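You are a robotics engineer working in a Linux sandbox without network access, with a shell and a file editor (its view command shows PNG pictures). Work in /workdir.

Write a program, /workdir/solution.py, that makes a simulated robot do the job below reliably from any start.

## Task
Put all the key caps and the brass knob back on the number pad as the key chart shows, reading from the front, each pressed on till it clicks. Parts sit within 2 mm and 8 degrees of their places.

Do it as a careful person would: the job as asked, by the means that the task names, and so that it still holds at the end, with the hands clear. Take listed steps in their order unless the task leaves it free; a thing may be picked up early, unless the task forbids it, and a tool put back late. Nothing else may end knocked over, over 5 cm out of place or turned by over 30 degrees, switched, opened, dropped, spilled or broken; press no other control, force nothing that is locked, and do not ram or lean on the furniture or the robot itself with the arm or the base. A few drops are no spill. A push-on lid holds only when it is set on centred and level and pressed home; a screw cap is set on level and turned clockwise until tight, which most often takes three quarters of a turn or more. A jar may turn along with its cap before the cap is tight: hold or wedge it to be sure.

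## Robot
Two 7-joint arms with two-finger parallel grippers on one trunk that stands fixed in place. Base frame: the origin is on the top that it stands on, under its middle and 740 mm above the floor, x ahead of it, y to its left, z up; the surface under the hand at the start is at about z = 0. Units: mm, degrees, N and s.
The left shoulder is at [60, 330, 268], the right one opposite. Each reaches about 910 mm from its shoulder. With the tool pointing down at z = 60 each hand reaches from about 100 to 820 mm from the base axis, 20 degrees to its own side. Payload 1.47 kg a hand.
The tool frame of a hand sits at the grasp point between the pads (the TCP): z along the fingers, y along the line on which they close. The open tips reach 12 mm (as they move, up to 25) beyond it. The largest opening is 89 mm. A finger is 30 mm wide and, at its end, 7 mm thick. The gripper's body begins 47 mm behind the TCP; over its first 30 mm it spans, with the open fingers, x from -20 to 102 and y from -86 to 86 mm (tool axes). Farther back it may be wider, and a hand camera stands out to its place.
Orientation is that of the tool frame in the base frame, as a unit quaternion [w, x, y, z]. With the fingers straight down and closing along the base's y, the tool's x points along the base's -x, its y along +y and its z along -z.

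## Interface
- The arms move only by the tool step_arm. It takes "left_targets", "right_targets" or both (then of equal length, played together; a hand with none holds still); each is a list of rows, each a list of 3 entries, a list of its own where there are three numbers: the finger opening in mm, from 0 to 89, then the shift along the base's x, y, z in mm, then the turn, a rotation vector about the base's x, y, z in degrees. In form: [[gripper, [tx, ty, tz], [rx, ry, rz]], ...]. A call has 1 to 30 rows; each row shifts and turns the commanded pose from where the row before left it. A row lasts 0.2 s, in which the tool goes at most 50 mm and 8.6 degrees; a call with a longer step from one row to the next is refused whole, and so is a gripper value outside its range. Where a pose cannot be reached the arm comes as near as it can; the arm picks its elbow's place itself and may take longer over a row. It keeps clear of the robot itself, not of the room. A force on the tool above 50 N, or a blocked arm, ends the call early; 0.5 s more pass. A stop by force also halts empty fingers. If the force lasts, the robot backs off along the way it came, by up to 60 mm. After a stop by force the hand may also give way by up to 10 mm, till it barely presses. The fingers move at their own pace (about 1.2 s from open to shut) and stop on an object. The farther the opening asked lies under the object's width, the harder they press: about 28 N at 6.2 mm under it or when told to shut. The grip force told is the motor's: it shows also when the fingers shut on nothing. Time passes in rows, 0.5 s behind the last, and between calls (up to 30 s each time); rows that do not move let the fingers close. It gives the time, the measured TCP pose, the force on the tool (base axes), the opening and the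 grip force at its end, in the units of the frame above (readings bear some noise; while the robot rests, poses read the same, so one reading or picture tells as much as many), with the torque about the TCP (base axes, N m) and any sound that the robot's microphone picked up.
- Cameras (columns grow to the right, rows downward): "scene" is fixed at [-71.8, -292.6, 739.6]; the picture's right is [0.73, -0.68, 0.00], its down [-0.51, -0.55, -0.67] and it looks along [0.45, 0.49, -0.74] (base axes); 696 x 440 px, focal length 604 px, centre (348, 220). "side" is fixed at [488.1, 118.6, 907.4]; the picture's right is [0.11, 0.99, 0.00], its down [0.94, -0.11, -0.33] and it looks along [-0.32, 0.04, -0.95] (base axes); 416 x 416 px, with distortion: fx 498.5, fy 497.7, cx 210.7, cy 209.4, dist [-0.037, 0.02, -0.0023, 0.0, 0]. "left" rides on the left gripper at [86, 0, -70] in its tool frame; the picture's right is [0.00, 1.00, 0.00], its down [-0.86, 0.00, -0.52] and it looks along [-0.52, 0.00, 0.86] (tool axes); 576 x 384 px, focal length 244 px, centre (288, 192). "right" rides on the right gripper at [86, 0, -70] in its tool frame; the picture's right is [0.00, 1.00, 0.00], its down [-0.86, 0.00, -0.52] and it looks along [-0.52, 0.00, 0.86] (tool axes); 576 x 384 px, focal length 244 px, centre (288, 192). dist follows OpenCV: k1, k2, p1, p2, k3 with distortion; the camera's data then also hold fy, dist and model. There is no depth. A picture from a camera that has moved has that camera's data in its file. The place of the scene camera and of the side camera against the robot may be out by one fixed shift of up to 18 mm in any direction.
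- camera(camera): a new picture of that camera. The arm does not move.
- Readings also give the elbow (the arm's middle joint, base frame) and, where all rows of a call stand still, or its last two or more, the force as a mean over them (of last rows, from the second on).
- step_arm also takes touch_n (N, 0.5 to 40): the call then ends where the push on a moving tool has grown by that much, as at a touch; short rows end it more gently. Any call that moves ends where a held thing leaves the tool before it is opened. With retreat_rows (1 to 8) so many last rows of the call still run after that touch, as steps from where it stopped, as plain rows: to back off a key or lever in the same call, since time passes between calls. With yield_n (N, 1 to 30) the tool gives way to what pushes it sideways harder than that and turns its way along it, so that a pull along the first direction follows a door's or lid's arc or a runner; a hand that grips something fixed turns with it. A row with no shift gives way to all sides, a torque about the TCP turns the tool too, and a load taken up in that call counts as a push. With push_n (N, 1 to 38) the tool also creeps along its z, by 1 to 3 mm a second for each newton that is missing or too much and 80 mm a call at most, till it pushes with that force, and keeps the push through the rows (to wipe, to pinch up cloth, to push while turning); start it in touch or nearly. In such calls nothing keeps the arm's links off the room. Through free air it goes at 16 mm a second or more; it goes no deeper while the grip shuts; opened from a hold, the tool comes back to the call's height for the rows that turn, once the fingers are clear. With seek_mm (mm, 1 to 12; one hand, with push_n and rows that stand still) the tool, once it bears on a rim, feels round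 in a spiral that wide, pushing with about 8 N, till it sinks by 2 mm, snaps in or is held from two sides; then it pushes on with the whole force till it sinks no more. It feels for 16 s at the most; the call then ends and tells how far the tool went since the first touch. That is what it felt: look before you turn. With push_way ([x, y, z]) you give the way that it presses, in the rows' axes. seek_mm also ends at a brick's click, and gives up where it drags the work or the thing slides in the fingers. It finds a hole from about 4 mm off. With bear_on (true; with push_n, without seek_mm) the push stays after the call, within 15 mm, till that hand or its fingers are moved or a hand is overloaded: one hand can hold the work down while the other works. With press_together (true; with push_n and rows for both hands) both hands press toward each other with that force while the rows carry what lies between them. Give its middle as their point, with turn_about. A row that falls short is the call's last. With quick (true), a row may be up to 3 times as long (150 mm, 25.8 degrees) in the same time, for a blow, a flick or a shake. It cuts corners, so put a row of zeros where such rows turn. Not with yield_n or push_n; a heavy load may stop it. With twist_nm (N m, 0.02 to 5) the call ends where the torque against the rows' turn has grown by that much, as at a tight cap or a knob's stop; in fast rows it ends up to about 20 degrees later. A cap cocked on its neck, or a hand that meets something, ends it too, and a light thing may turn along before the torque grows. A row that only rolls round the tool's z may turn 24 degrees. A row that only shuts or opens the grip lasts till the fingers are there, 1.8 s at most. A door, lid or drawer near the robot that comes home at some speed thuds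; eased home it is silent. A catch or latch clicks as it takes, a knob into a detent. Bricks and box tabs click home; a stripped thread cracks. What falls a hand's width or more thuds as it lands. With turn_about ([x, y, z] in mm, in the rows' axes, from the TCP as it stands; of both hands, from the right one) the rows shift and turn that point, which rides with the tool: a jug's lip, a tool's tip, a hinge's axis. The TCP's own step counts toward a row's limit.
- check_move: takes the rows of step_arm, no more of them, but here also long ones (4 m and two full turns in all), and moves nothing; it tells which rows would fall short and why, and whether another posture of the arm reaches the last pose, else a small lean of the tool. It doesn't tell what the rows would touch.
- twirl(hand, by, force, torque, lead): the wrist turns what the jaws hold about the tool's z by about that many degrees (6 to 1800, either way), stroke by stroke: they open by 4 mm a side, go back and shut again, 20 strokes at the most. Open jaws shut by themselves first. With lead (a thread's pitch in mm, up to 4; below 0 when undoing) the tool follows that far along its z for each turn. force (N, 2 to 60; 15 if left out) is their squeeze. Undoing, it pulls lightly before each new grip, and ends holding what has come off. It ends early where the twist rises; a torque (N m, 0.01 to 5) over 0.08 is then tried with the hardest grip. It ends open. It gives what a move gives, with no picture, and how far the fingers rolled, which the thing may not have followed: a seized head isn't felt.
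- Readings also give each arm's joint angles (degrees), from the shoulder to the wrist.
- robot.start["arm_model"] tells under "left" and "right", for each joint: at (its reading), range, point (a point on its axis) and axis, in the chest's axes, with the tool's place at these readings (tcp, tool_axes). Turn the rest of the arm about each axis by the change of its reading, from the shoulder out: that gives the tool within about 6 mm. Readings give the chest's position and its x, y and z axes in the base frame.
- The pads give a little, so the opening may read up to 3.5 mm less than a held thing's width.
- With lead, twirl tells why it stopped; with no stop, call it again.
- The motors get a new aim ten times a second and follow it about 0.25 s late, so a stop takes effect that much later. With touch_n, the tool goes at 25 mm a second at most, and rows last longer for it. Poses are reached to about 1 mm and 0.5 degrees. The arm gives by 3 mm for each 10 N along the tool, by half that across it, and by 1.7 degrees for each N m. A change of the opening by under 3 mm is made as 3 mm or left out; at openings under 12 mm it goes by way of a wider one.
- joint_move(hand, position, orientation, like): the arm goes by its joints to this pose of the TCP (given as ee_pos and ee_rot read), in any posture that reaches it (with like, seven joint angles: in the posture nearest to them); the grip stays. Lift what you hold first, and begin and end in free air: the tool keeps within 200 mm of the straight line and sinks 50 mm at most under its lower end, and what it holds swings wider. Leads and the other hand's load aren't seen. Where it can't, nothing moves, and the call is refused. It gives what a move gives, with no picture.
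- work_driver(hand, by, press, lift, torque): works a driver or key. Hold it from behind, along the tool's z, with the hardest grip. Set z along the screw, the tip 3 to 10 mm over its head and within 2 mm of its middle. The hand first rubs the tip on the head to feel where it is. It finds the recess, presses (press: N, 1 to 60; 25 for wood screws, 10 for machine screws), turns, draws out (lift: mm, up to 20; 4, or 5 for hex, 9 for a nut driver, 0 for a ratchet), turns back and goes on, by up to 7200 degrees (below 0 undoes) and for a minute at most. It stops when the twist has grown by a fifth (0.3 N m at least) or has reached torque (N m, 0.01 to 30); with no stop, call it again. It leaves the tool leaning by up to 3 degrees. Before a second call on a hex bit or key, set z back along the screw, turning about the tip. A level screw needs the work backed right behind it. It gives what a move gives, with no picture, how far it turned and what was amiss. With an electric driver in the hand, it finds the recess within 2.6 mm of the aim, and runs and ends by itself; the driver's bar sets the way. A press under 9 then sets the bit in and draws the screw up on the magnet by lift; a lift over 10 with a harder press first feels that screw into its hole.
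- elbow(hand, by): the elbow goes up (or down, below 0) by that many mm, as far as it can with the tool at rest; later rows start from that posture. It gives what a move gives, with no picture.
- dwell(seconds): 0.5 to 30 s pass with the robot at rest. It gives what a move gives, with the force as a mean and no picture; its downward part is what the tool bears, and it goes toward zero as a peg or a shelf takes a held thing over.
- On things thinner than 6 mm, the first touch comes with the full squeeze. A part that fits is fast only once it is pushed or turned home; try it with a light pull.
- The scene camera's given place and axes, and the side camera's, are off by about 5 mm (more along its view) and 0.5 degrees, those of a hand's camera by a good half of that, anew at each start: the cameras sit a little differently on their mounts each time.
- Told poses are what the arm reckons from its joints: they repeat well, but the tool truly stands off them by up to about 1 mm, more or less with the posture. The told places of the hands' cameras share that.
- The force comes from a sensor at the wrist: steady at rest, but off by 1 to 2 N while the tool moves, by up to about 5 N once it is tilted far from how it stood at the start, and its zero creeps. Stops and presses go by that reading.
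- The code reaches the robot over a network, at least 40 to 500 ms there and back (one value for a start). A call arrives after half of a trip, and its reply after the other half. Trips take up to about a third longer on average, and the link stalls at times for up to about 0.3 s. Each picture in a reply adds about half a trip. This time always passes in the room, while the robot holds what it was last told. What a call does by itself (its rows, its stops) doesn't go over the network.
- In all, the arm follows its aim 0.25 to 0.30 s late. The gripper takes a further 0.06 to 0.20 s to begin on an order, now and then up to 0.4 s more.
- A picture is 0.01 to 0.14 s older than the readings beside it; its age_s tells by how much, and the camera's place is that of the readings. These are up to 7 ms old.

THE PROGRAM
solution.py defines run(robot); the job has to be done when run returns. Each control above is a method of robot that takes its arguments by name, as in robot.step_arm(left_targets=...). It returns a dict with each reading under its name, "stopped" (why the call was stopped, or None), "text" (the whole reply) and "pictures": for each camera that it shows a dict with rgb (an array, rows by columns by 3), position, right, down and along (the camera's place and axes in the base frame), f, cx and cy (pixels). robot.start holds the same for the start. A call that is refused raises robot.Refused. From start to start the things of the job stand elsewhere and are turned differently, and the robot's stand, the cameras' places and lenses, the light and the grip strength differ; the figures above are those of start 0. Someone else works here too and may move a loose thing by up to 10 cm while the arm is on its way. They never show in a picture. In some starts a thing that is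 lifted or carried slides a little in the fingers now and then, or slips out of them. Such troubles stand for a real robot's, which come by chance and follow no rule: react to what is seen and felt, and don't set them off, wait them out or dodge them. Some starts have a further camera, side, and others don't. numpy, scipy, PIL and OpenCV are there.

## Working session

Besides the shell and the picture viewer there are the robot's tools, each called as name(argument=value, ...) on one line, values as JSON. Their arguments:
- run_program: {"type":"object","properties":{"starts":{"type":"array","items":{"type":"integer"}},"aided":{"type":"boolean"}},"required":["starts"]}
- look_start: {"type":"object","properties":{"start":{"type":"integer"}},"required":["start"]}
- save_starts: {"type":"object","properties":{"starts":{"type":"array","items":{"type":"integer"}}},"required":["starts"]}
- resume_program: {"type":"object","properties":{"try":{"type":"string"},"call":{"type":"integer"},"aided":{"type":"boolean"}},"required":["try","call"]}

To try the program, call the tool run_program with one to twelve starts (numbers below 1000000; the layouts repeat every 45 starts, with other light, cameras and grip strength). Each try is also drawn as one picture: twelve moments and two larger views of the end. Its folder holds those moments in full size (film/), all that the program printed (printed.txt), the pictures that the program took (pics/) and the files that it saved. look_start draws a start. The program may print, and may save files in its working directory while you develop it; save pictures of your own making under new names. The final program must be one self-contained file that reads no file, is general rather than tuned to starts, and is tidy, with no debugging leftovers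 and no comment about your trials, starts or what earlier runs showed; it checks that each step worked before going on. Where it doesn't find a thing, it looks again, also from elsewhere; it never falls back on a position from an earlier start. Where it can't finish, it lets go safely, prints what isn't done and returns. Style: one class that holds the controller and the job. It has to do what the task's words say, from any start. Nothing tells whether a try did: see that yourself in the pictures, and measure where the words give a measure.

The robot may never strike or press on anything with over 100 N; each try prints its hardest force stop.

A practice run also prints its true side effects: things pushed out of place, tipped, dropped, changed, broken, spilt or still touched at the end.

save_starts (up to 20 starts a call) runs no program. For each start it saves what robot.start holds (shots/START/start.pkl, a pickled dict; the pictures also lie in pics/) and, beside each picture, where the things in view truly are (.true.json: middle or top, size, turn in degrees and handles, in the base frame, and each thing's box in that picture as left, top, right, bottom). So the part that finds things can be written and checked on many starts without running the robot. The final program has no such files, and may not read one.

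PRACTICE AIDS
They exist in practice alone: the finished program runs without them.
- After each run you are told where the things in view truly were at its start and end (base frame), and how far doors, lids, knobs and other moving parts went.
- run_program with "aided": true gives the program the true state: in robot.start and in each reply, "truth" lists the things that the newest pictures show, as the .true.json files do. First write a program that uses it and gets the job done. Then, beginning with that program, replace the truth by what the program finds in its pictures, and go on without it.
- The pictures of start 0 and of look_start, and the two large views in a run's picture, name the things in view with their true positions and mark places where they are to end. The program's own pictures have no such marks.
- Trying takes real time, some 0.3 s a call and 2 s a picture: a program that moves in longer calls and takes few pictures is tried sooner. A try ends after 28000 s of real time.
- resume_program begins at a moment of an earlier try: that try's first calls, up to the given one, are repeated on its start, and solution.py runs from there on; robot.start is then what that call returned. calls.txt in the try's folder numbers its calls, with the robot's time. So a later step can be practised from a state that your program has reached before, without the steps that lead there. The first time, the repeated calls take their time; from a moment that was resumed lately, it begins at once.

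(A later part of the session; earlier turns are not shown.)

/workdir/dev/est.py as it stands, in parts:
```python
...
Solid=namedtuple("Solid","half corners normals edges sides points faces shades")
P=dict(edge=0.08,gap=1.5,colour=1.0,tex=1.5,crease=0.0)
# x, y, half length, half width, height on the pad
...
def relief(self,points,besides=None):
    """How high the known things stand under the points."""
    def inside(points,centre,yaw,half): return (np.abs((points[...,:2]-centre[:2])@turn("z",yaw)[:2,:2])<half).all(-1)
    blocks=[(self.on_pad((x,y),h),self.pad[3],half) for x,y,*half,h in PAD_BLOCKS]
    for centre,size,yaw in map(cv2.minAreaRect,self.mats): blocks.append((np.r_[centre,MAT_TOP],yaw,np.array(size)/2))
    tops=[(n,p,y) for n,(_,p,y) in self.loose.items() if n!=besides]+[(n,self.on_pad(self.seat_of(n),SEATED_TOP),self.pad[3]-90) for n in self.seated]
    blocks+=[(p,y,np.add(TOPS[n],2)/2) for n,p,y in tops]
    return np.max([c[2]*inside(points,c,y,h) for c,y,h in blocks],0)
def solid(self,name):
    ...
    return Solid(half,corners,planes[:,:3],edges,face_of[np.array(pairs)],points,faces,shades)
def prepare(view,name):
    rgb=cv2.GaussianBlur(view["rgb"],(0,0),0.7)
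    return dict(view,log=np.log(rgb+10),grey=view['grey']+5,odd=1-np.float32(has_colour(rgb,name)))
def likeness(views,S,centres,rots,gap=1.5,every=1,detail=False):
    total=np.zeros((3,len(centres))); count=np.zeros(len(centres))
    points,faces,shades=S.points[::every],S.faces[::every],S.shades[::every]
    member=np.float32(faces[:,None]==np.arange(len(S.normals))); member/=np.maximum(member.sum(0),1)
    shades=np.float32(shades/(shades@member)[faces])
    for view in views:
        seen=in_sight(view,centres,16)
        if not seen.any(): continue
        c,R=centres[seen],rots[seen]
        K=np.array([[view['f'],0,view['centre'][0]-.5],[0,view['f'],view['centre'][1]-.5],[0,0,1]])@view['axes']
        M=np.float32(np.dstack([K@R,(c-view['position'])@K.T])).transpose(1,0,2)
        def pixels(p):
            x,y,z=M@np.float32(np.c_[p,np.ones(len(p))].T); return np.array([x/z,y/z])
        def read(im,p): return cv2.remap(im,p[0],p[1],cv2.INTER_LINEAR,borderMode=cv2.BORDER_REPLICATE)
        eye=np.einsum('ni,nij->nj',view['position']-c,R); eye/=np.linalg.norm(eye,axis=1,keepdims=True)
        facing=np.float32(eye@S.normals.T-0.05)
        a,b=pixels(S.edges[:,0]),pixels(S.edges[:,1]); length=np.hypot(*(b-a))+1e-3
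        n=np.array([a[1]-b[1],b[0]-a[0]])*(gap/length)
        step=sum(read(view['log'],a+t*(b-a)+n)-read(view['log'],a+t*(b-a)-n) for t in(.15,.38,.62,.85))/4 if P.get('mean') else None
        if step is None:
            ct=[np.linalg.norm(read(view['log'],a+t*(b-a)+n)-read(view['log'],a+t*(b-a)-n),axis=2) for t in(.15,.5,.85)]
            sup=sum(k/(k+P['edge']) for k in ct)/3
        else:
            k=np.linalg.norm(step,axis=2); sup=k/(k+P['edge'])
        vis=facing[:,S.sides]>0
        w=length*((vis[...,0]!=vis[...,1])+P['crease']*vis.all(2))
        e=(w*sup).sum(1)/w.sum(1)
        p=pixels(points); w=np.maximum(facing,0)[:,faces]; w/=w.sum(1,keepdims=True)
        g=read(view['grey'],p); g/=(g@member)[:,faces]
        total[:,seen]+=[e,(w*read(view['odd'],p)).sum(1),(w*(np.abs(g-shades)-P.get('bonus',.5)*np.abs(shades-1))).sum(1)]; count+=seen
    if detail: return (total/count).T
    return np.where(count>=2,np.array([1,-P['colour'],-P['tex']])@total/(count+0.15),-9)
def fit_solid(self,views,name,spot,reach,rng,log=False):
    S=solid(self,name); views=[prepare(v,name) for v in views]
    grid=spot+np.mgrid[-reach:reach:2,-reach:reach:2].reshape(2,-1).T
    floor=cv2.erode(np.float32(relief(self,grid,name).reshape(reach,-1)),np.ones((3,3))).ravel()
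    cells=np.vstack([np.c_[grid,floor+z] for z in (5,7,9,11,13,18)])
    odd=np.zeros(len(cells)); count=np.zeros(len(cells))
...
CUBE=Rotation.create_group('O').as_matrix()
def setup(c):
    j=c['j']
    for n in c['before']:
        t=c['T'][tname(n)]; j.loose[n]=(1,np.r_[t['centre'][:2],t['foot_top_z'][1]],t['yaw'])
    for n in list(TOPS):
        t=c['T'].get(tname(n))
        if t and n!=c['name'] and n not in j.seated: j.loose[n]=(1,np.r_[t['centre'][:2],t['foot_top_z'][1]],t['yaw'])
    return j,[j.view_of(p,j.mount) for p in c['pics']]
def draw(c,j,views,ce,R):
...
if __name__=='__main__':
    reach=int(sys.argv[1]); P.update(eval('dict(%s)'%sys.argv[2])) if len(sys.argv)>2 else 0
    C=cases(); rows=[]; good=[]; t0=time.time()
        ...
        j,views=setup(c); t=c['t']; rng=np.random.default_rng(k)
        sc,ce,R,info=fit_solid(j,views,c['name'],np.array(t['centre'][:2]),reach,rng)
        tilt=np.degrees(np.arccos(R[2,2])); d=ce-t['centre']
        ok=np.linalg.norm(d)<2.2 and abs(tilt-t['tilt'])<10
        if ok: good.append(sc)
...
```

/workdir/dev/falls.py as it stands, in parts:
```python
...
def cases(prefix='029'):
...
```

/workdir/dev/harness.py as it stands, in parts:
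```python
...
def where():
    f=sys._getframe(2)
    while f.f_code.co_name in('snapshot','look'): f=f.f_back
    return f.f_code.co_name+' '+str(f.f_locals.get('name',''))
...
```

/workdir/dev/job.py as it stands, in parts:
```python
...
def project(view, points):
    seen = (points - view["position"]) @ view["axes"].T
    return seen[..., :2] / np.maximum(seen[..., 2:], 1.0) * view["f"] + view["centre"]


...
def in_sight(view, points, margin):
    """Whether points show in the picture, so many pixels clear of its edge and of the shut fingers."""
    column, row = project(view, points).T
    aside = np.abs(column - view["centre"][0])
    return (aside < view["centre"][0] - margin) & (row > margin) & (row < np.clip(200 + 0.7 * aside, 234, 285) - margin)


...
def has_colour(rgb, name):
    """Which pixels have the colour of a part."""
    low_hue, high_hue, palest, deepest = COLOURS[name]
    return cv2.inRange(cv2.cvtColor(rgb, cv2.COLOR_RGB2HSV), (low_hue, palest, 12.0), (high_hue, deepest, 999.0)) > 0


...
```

View /tmp/a.png

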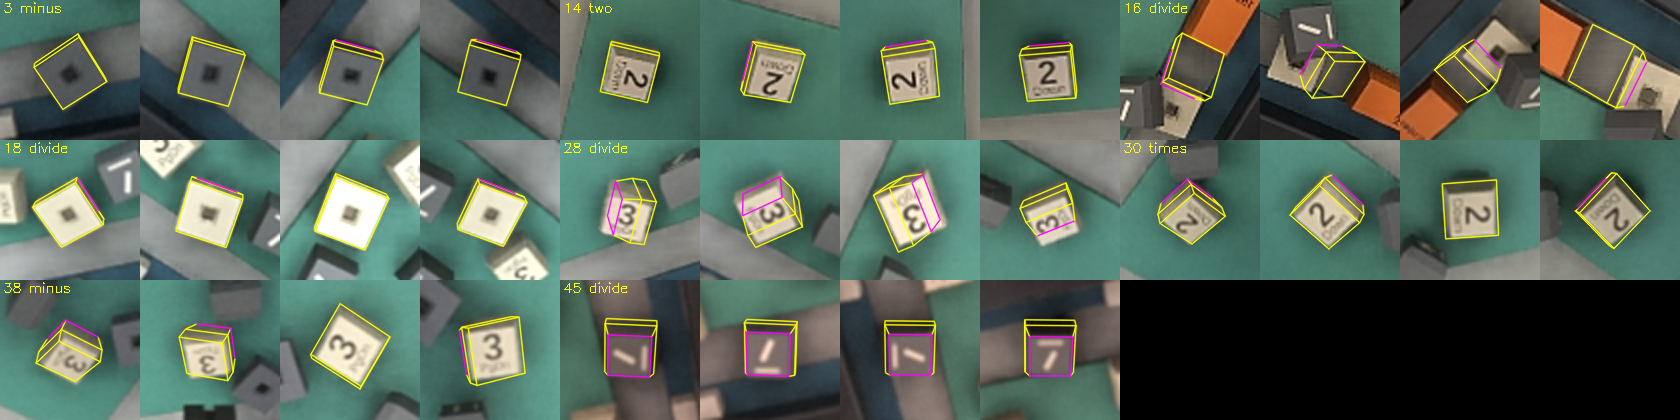

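```bash
cd /workdir/dev; python - <<'E'
s=open('est.py').read()
a=s.index('def prepare'); b=s.index('CUBE=')
s=s[:a]+'''def prepare(view,name):
    rgb=cv2.GaussianBlur(view["rgb"],(0,0),0.7); log=np.log(rgb+10)
    slopes=np.sum((cv2.Sobel(log,-1,1,0)+1j*cv2.Sobel(log,-1,0,1))**2,2)/64
    slopes/=cv2.dilate(np.abs(slopes),np.ones((P['dil'],)*2))+P['edge']**2
    slopes=np.dstack([slopes.real,slopes.imag])
    fits=has_colour(rgb,name)
    if name in DARK_CAPS:
        fits&=cv2.medianBlur(np.uint8(np.clip(view['grey'],0,255)),9)<P['dark']*np.percentile(view['grey'],70)
    return dict(view,edges=[2*cv2.GaussianBlur(slopes,(0,0),1.8),slopes],grey=view['grey']+5,odd=np.float32(~fits))
def likeness(views,S,centres,rots,fine=1,detail=False):
    total=np.zeros((3,len(centres))); count=np.zeros(len(centres)); every=1 if fine else 5
    points,faces,shades=S.points[::every],S.faces[::every],S.shades[::every]
    member=np.float32(faces[:,None]==np.arange(len(S.normals))); member/=np.maximum(member.sum(0),1)
    shades=np.float32(shades/(shades@member)[faces])
    for view in views:
        seen=in_sight(view,centres,16)
        if not seen.any(): continue
        c,R=centres[seen],rots[seen]
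        K=np.array([[view['f'],0,view['centre'][0]-.5],[0,view['f'],view['centre'][1]-.5],[0,0,1]])@view['axes']
        M=np.float32(np.dstack([K@R,(c-view['position'])@K.T])).transpose(1,0,2)
        def pixels(p):
            x,y,z=M@np.float32(np.c_[p,np.ones(len(p))].T); return np.array([x/z,y/z])
        def read(im,p): return cv2.remap(im,p[0],p[1],cv2.INTER_LINEAR,borderMode=cv2.BORDER_REPLICATE)
        eye=np.einsum('ni,nij->nj',view['position']-c,R); eye/=np.linalg.norm(eye,axis=1,keepdims=True)
        facing=np.float32(eye@S.normals.T-0.05)
        a,b=pixels(S.edges[:,0]),pixels(S.edges[:,1]); dx,dy=b-a; length=np.hypot(dx,dy)+1e-3
        sl=sum(read(view['edges'][fine],a+t*(b-a)) for t in(.12,.37,.63,.88))/4
        sup=(sl[...,0]*(dy*dy-dx*dx)-sl[...,1]*2*dx*dy)/length**2
        vis=facing[:,S.sides]>0
        w=length*((vis[...,0]!=vis[...,1])+P['crease']*vis.all(2)*(np.einsum('ij,ij->i',*S.normals[S.sides.T])<.5))
        e=(w*sup).sum(1)/w.sum(1)
        p=pixels(points); w=np.maximum(facing,0)[:,faces]; w/=w.sum(1,keepdims=True)
        g=read(view['grey'],p); g/=(g@member)[:,faces]
        total[:,seen]+=[e,(w*read(view['odd'],p)).sum(1),(w*(np.abs(g-shades)-P.get('bonus',.5)*np.abs(shades-1))).sum(1)]; count+=seen
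    if detail: return (total/count).T
    return np.where(count>=2,np.array([1,-P['colour'],-P['tex']])@total/(count+0.15),-9)
def fit_solid(self,views,name,spot,reach,rng,log=False):
    S=solid(self,name); views=[prepare(v,name) for v in views]
    grid=spot+np.mgrid[-reach:reach:2,-reach:reach:2].reshape(2,-1).T
    floor=cv2.erode(np.float32(relief(self,grid,name).reshape(reach,-1)),np.ones((2,2)))
    cells=np.vstack([np.c_[grid,floor.ravel()+z] for z in (6,8,10,12,18)])
    odd=np.zeros(len(cells)); count=np.zeros(len(cells))
    for v in views:
        seen=in_sight(v,cells,16); c,r=project(v,cells[seen]).astype(int).T
        odd[seen]=np.maximum(odd[seen],cv2.blur(v['odd'],(13,13))[r,c]); count+=seen
    cells=cells[(odd<.3)&(count>=2)]
    if not len(cells): return -9,np.zeros(3),np.eye(3),0
    N=min(30000,30*len(cells))
    C=cells[rng.integers(len(cells),size=N)]
    R=(Rotation.from_euler('z',rng.uniform(0,360,(N,1)),degrees=True)*Rotation.from_rotvec(rng.normal(0,1,(N,3))*rng.choice([0,.4],(N,1),p=[.7,.3]))).as_matrix()@CUBE[rng.integers(24,size=N)]
    probes=np.vstack([S.corners,np.diag(S.half),-np.diag(S.half)])
    def score(fine):
        p=C[:,None]+probes@R.transpose(0,2,1); i,k=np.clip((p[...,:2]-grid[0]+1)//2,0,reach-1).astype(int).T
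        sunk=np.maximum(floor[i,k].T-p[...,2]-.5,0).mean(1)
        return likeness(views,S,C,R,fine)-P['sunk']*sunk
    sc=score(0); sym=CUBE[np.abs(np.abs(CUBE@S.half)-S.half).max(1)<1]
    for it,(keep,sig,fine) in enumerate([(400,1.5,0),(200,1.2,0),(100,1,0),(60,.8,1),(40,.6,1),(30,.5,1),(20,.4,1),(12,.3,1),(8,.3,1),(8,.2,1)]):
        o=np.argsort(-sc); key=np.c_[C[o,:2]//5,np.round(R[o,:,2])]
        o=o[np.sort(np.unique(key,axis=0,return_index=True)[1])][:keep]
        k=max(12,1500//keep); C=np.repeat(C[o],k,0); R=np.repeat(R[o],k,0); n=len(C)
        s=sig*np.tile(np.linspace(0,1.3,k),len(o))[:,None]
        C=C+rng.normal(0,1,(n,3))*s; R=Rotation.from_rotvec(rng.normal(0,.1,(n,3))*s).as_matrix()@R
        flip=(rng.random(n)<.25)&(s[:,0]>0); R[flip]=R[flip]@sym[rng.integers(len(sym),size=flip.sum())]
        sc=score(fine)
    b=sc.argmax()
    return sc[b],C[b],R[b],(len(cells),likeness(views,S,C[b:b+1],R[b:b+1],1,True)[0])
'''+s[b:]
s=s.replace("P=dict(edge=0.08,gap=1.5,colour=1.0,tex=1.5,crease=0.0)","P=dict(edge=0.03,dil=5,colour=1.0,tex=1.5,crease=0.0,dark=1.2,sunk=0.1)")
open('est.py','w').write(s)
E
python est.py 24 ; python est.py 24 crease=0.5
```

```text
3 minus 0.32 [-0.7  1.4  1.2] 154 168 (675, array([0.35, 0.  , 0.01]))
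50 [0.21 0.25 0.47 0.71] 26 s
51 [0.21 0.25 0.46 0.67] 27 s
```

```bash
cd /workdir/dev; sed -i 's/crease=0.0,dark/crease=0.5,dark/' est.py; cat > t_neg.py <<'E'
from est import *
P.update(eval('dict(%s)'%sys.argv[1])) if len(sys.argv)>1 else 0
C=cases(); rows=[]; out=[]
for k,c in enumerate(C):
    if len(c['pics'])<2: continue
    j,views=setup(c); t=c['t']; rng=np.random.default_rng(k); ce=np.array(t['centre'])
    pos=fit_solid(j,views,c['name'],ce[:2],14,rng)
    TOPS['x']=(34,34) if max(TOPS[c['name']])<30 else (50,50); j.loose['x']=(1,np.r_[ce[:2],60],0)
    sc,ce,R,info=fit_solid(j,views,c['name'],ce[:2],110,rng)
    if sc>-9: out.append((sc-pos[0],k,c['name'],pos[0],sc,pos[3][1],info,draw(c,j,views,ce,R)))
out.sort(key=lambda o:-o[0])
for o in out[:12]: print(o[1],o[2],'%.2f %.2f'%o[3:5],o[5],o[6]); cv2.putText(o[-1],f"{o[1]} {o[2]}",(3,12),0,0.45,(255,255,0))
print('max neg',max(o[4] for o in out),'min pos',min(o[3] for o in out))
rows=[o[-1] for o in out[:12]]
cv2.imwrite('/tmp/b.png',np.vstack([np.hstack(rows[i:i+3]) for i in range(0,len(rows),3)])[...,::-1])
E
export OMP_NUM_THREADS=1 OPENBLAS_NUM_THREADS=1; (python est.py 110 > /tmp/1.txt &  python t_neg.py > /tmp/2.txt; wait); cat /tmp/1.txt /tmp/2.txt
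```

```text
4 divide 0.27 [-104.   -37.5    8.2] 58 0 (9748, array([0.31, 0.  , 0.01]))
6 divide 0.16 [15.1 20.8 -2.2] 115 0 (15490, array([0.25, 0.  , 0.05]))
16 divide 0.12 [72.7 59.  -3.3] 71 32 (18394, array([0.16, 0.  , 0.02]))
25 minus 0.24 [-80.7 -35.7   1.3] 68 93 (21904, array([0.28, 0.01, 0.01]))
28 divide 0.19 [ 88.2 -33.9  -5.6] 58 93 (20523, array([0.26, 0.  , 0.01]))
30 times 0.17 [87.3 74.9 -2.2] 80 93 (18934, array([0.23, 0.  , 0.03]))
33 divide 0.24 [87.  31.3  3.7] 100 0 (18227, array([0.29, 0.  , 0.02]))
38 minus 0.22 [97.7 63.5 -0.1] 61 93 (13404, array([0.26, 0.  , 0.01]))
42 times 0.46 [-0.9 -1.8 -1.2] 168 172 (35775, array([ 0.47,  0.  , -0.02]))
45 divide 0.32 [-1.  -2.  -0.3] 4 9 (23868, array([0.37, 0.02, 0.  ]))
51 plus 0.21 [-2.9 56.7 -2.7] 92 93 (22261, array([0.27, 0.  , 0.03]))
40 [0.21 0.27 0.49 0.67] 32 s
33 divide 0.14 0.26 [0.29 0.11 0.01] (18078, array([0.31, 0.  , 0.02]))
36 seven 0.40 0.45 [0.47 0.01 0.03] (502, array([ 0.52,  0.02, -0.01]))
25 minus 0.22 0.23 [0.49 0.13 0.09] (21740, array([0.28, 0.01, 0.01]))
28 divide 0.25 0.19 [0.49 0.12 0.06] (20366, array([0.28, 0.  , 0.04]))
27 lock 0.22 0.15 [0.45 0.12 0.07] (20987, array([0.22, 0.  , 0.03]))
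38 minus 0.28 0.21 [0.54 0.13 0.07] (13261, array([0.26, 0.  , 0.02]))
30 times 0.27 0.16 [0.47 0.08 0.07] (18635, array([0.21, 0.  , 0.02]))
44 minus 0.31 0.19 [0.44 0.   0.07] (24630, array([0.27, 0.  , 0.04]))
19 times 0.31 0.18 [0.42 0.   0.06] (29067, array([0.23, 0.  , 0.02]))
14 two 0.31 0.17 [0.58 0.15 0.07] (396, array([0.26, 0.01, 0.04]))
45 divide 0.32 0.18 [ 0.36  0.02 -0.  ] (23438, array([0.22, 0.  , 0.02]))
22 six 0.49 0.34 [0.6  0.07 0.01] (352, array([0.6 , 0.09, 0.05]))
max neg 0.4458696379008205 min pos 0.14074490859590366
```

View /tmp/b.png

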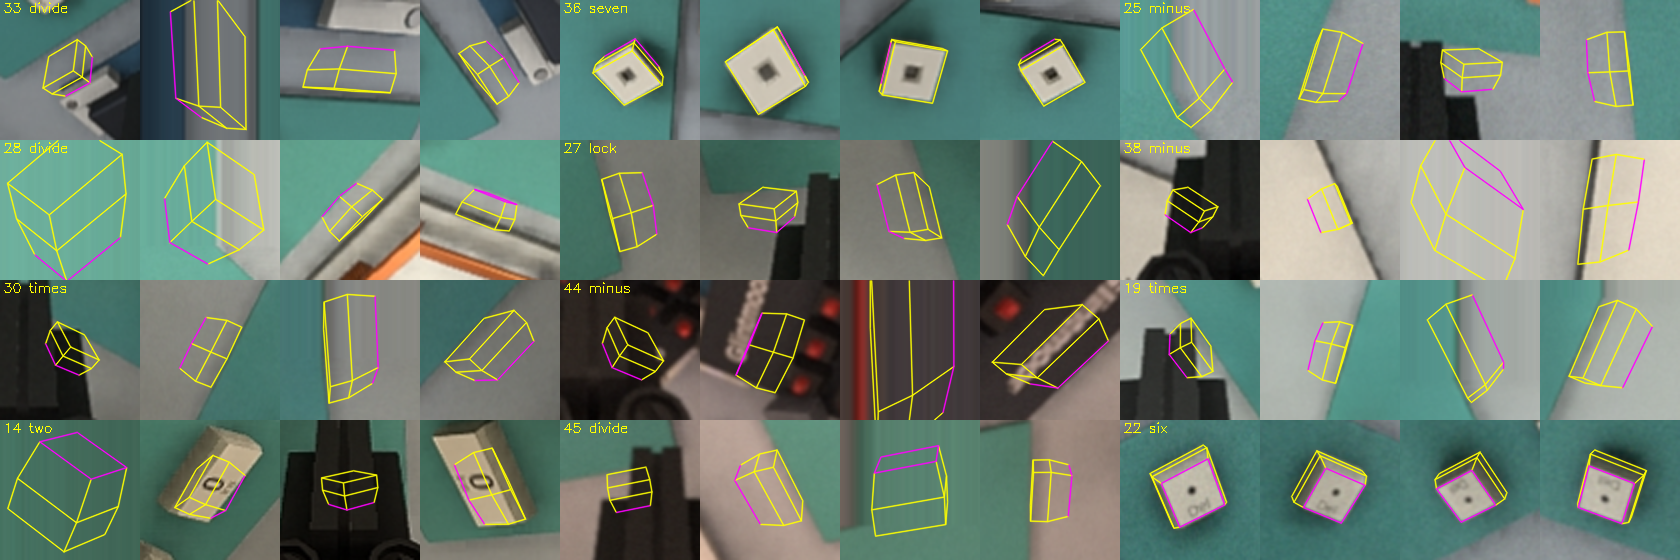

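```bash
cd /workdir/dev; python - <<'E'
s=open('est.py').read()
def rep(a,b):
    global s; assert s.count(a)==1,a; s=s.replace(a,b)
rep("    slopes=np.dstack([slopes.real,slopes.imag])\n","    size=cv2.blur(np.abs(slopes),(35,35))\n    slopes=np.dstack([slopes.real,slopes.imag])\n    busy=size-np.linalg.norm(cv2.blur(slopes,(35,35)),axis=2)\n")
rep("grey=view['grey']+5,odd=np.float32(~fits))","grey=view['grey']+P['off'],odd=np.float32(~fits),busy=busy)")
rep("        e=(w*sup).sum(1)/w.sum(1)\n","        e=(w*sup).sum(1)/w.sum(1)\n        w=length*(vis[...,0]!=vis[...,1]); e-=P['gaps']*(w*np.maximum(0,.25-sup)).sum(1)/w.sum(1)\n")
rep("w=np.maximum(facing,0)[:,faces];","w=(np.maximum(facing,0)*np.float32(np.maximum(P['side'],R[:,2]@S.normals.T)))[:,faces];")
rep("odd=np.zeros(len(cells)); count","odd=np.zeros(len(cells)); busy=np.ones(len(cells)); count")
rep("count+=seen\n    cells=cells[(odd<.3)&(count>=2)]","count+=seen; busy[seen]=np.minimum(busy[seen],v['busy'][r,c])\n    if log is not False: print('busy %.3f'%busy[np.linalg.norm(cells-log,axis=1)<3].max(),'%.3f'%np.percentile(busy[count>=2],10),end=' | ')\n    cells=cells[(odd<.3)&(count>=2)&(busy>P['busy'])]")
rep("N=min(30000,30*len(cells))","N=min(P['N'],40*len(cells))")
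rep("        return likeness(views,S,C,R,fine)-","        return np.concatenate([likeness(views,S,C[i:i+4000],R[i:i+4000],fine) for i in range(0,len(C),4000)])-")
rep("sunk=0.1)","sunk=0.1,gaps=1.5,side=0.3,off=15,busy=0.0,N=30000)")
rep("reach,rng)\n        tilt","reach,rng,np.array(t['centre']) if P.get('log') and c['name'] in DARK_CAPS else False)\n        tilt")
rep("<2.2 and","<2.6 and")
open('est.py','w').write(s)
E
export OMP_NUM_THREADS=1 OPENBLAS_NUM_THREADS=1; (python est.py 110 log=1 > /tmp/1.txt 2>&1 &  python t_neg.py > /tmp/2.txt; wait); cat /tmp/1.txt /tmp/2.txt
```

```text
busy 0.305 0.048 | busy 0.208 0.055 | busy 0.271 0.043 | busy 0.247 0.039 | busy 0.220 0.015 | busy 0.153 0.018 | busy 0.208 0.025 | busy 0.249 0.015 | busy 0.203 0.015 | busy 0.195 0.075 | busy 0.183 0.079 | busy 0.208 0.028 | busy 0.154 0.030 | busy 0.203 0.030 | busy 0.251 0.012 | busy 0.270 0.017 | busy 0.217 0.032 | busy 0.219 0.026 | busy 0.199 0.031 | busy 0.219 0.033 | busy 0.280 0.036 | busy 0.194 0.016 | busy 0.054 0.017 | 51 [0.13 0.3  0.45 0.66] 34 s
36 seven 0.36 0.49 [0.4  0.01 0.01] (502, array([ 0.55,  0.  , -0.02]))
34 one 0.49 0.37 [ 0.5   0.   -0.01] (204, array([0.57, 0.  , 0.07]))
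14 two 0.33 0.19 [0.58 0.13 0.06] (396, array([0.57, 0.13, 0.09]))
10 five 0.52 0.38 [0.61 0.07 0.  ] (1333, array([ 0.52,  0.  , -0.01]))
5 one 0.48 0.29 [0.57 0.07 0.  ] (249, array([0.55, 0.09, 0.05]))
2 times 0.44 0.25 [ 0.4   0.02 -0.05] (19919, array([0.45, 0.01, 0.06]))
40 two 0.46 0.25 [ 0.48  0.   -0.  ] (533, array([0.55, 0.06, 0.05]))
11 four 0.52 0.26 [ 0.5   0.   -0.02] (148, array([0.59, 0.15, 0.04]))
0 nine 0.39 0.11 [0.43 0.   0.01] (6294, array([0.41, 0.03, 0.05]))
30 times 0.31 -0.00 [0.45 0.04 0.05] (18635, array([0.28, 0.04, 0.13]))
46 five 0.41 0.09 [0.52 0.   0.06] (307, array([0.42, 0.12, 0.1 ]))
25 minus 0.31 -0.01 [0.48 0.07 0.06] (21740, array([0.02, 0.  , 0.01]))
max neg 0.49333196204013935 min pos 0.2853488555081744
```

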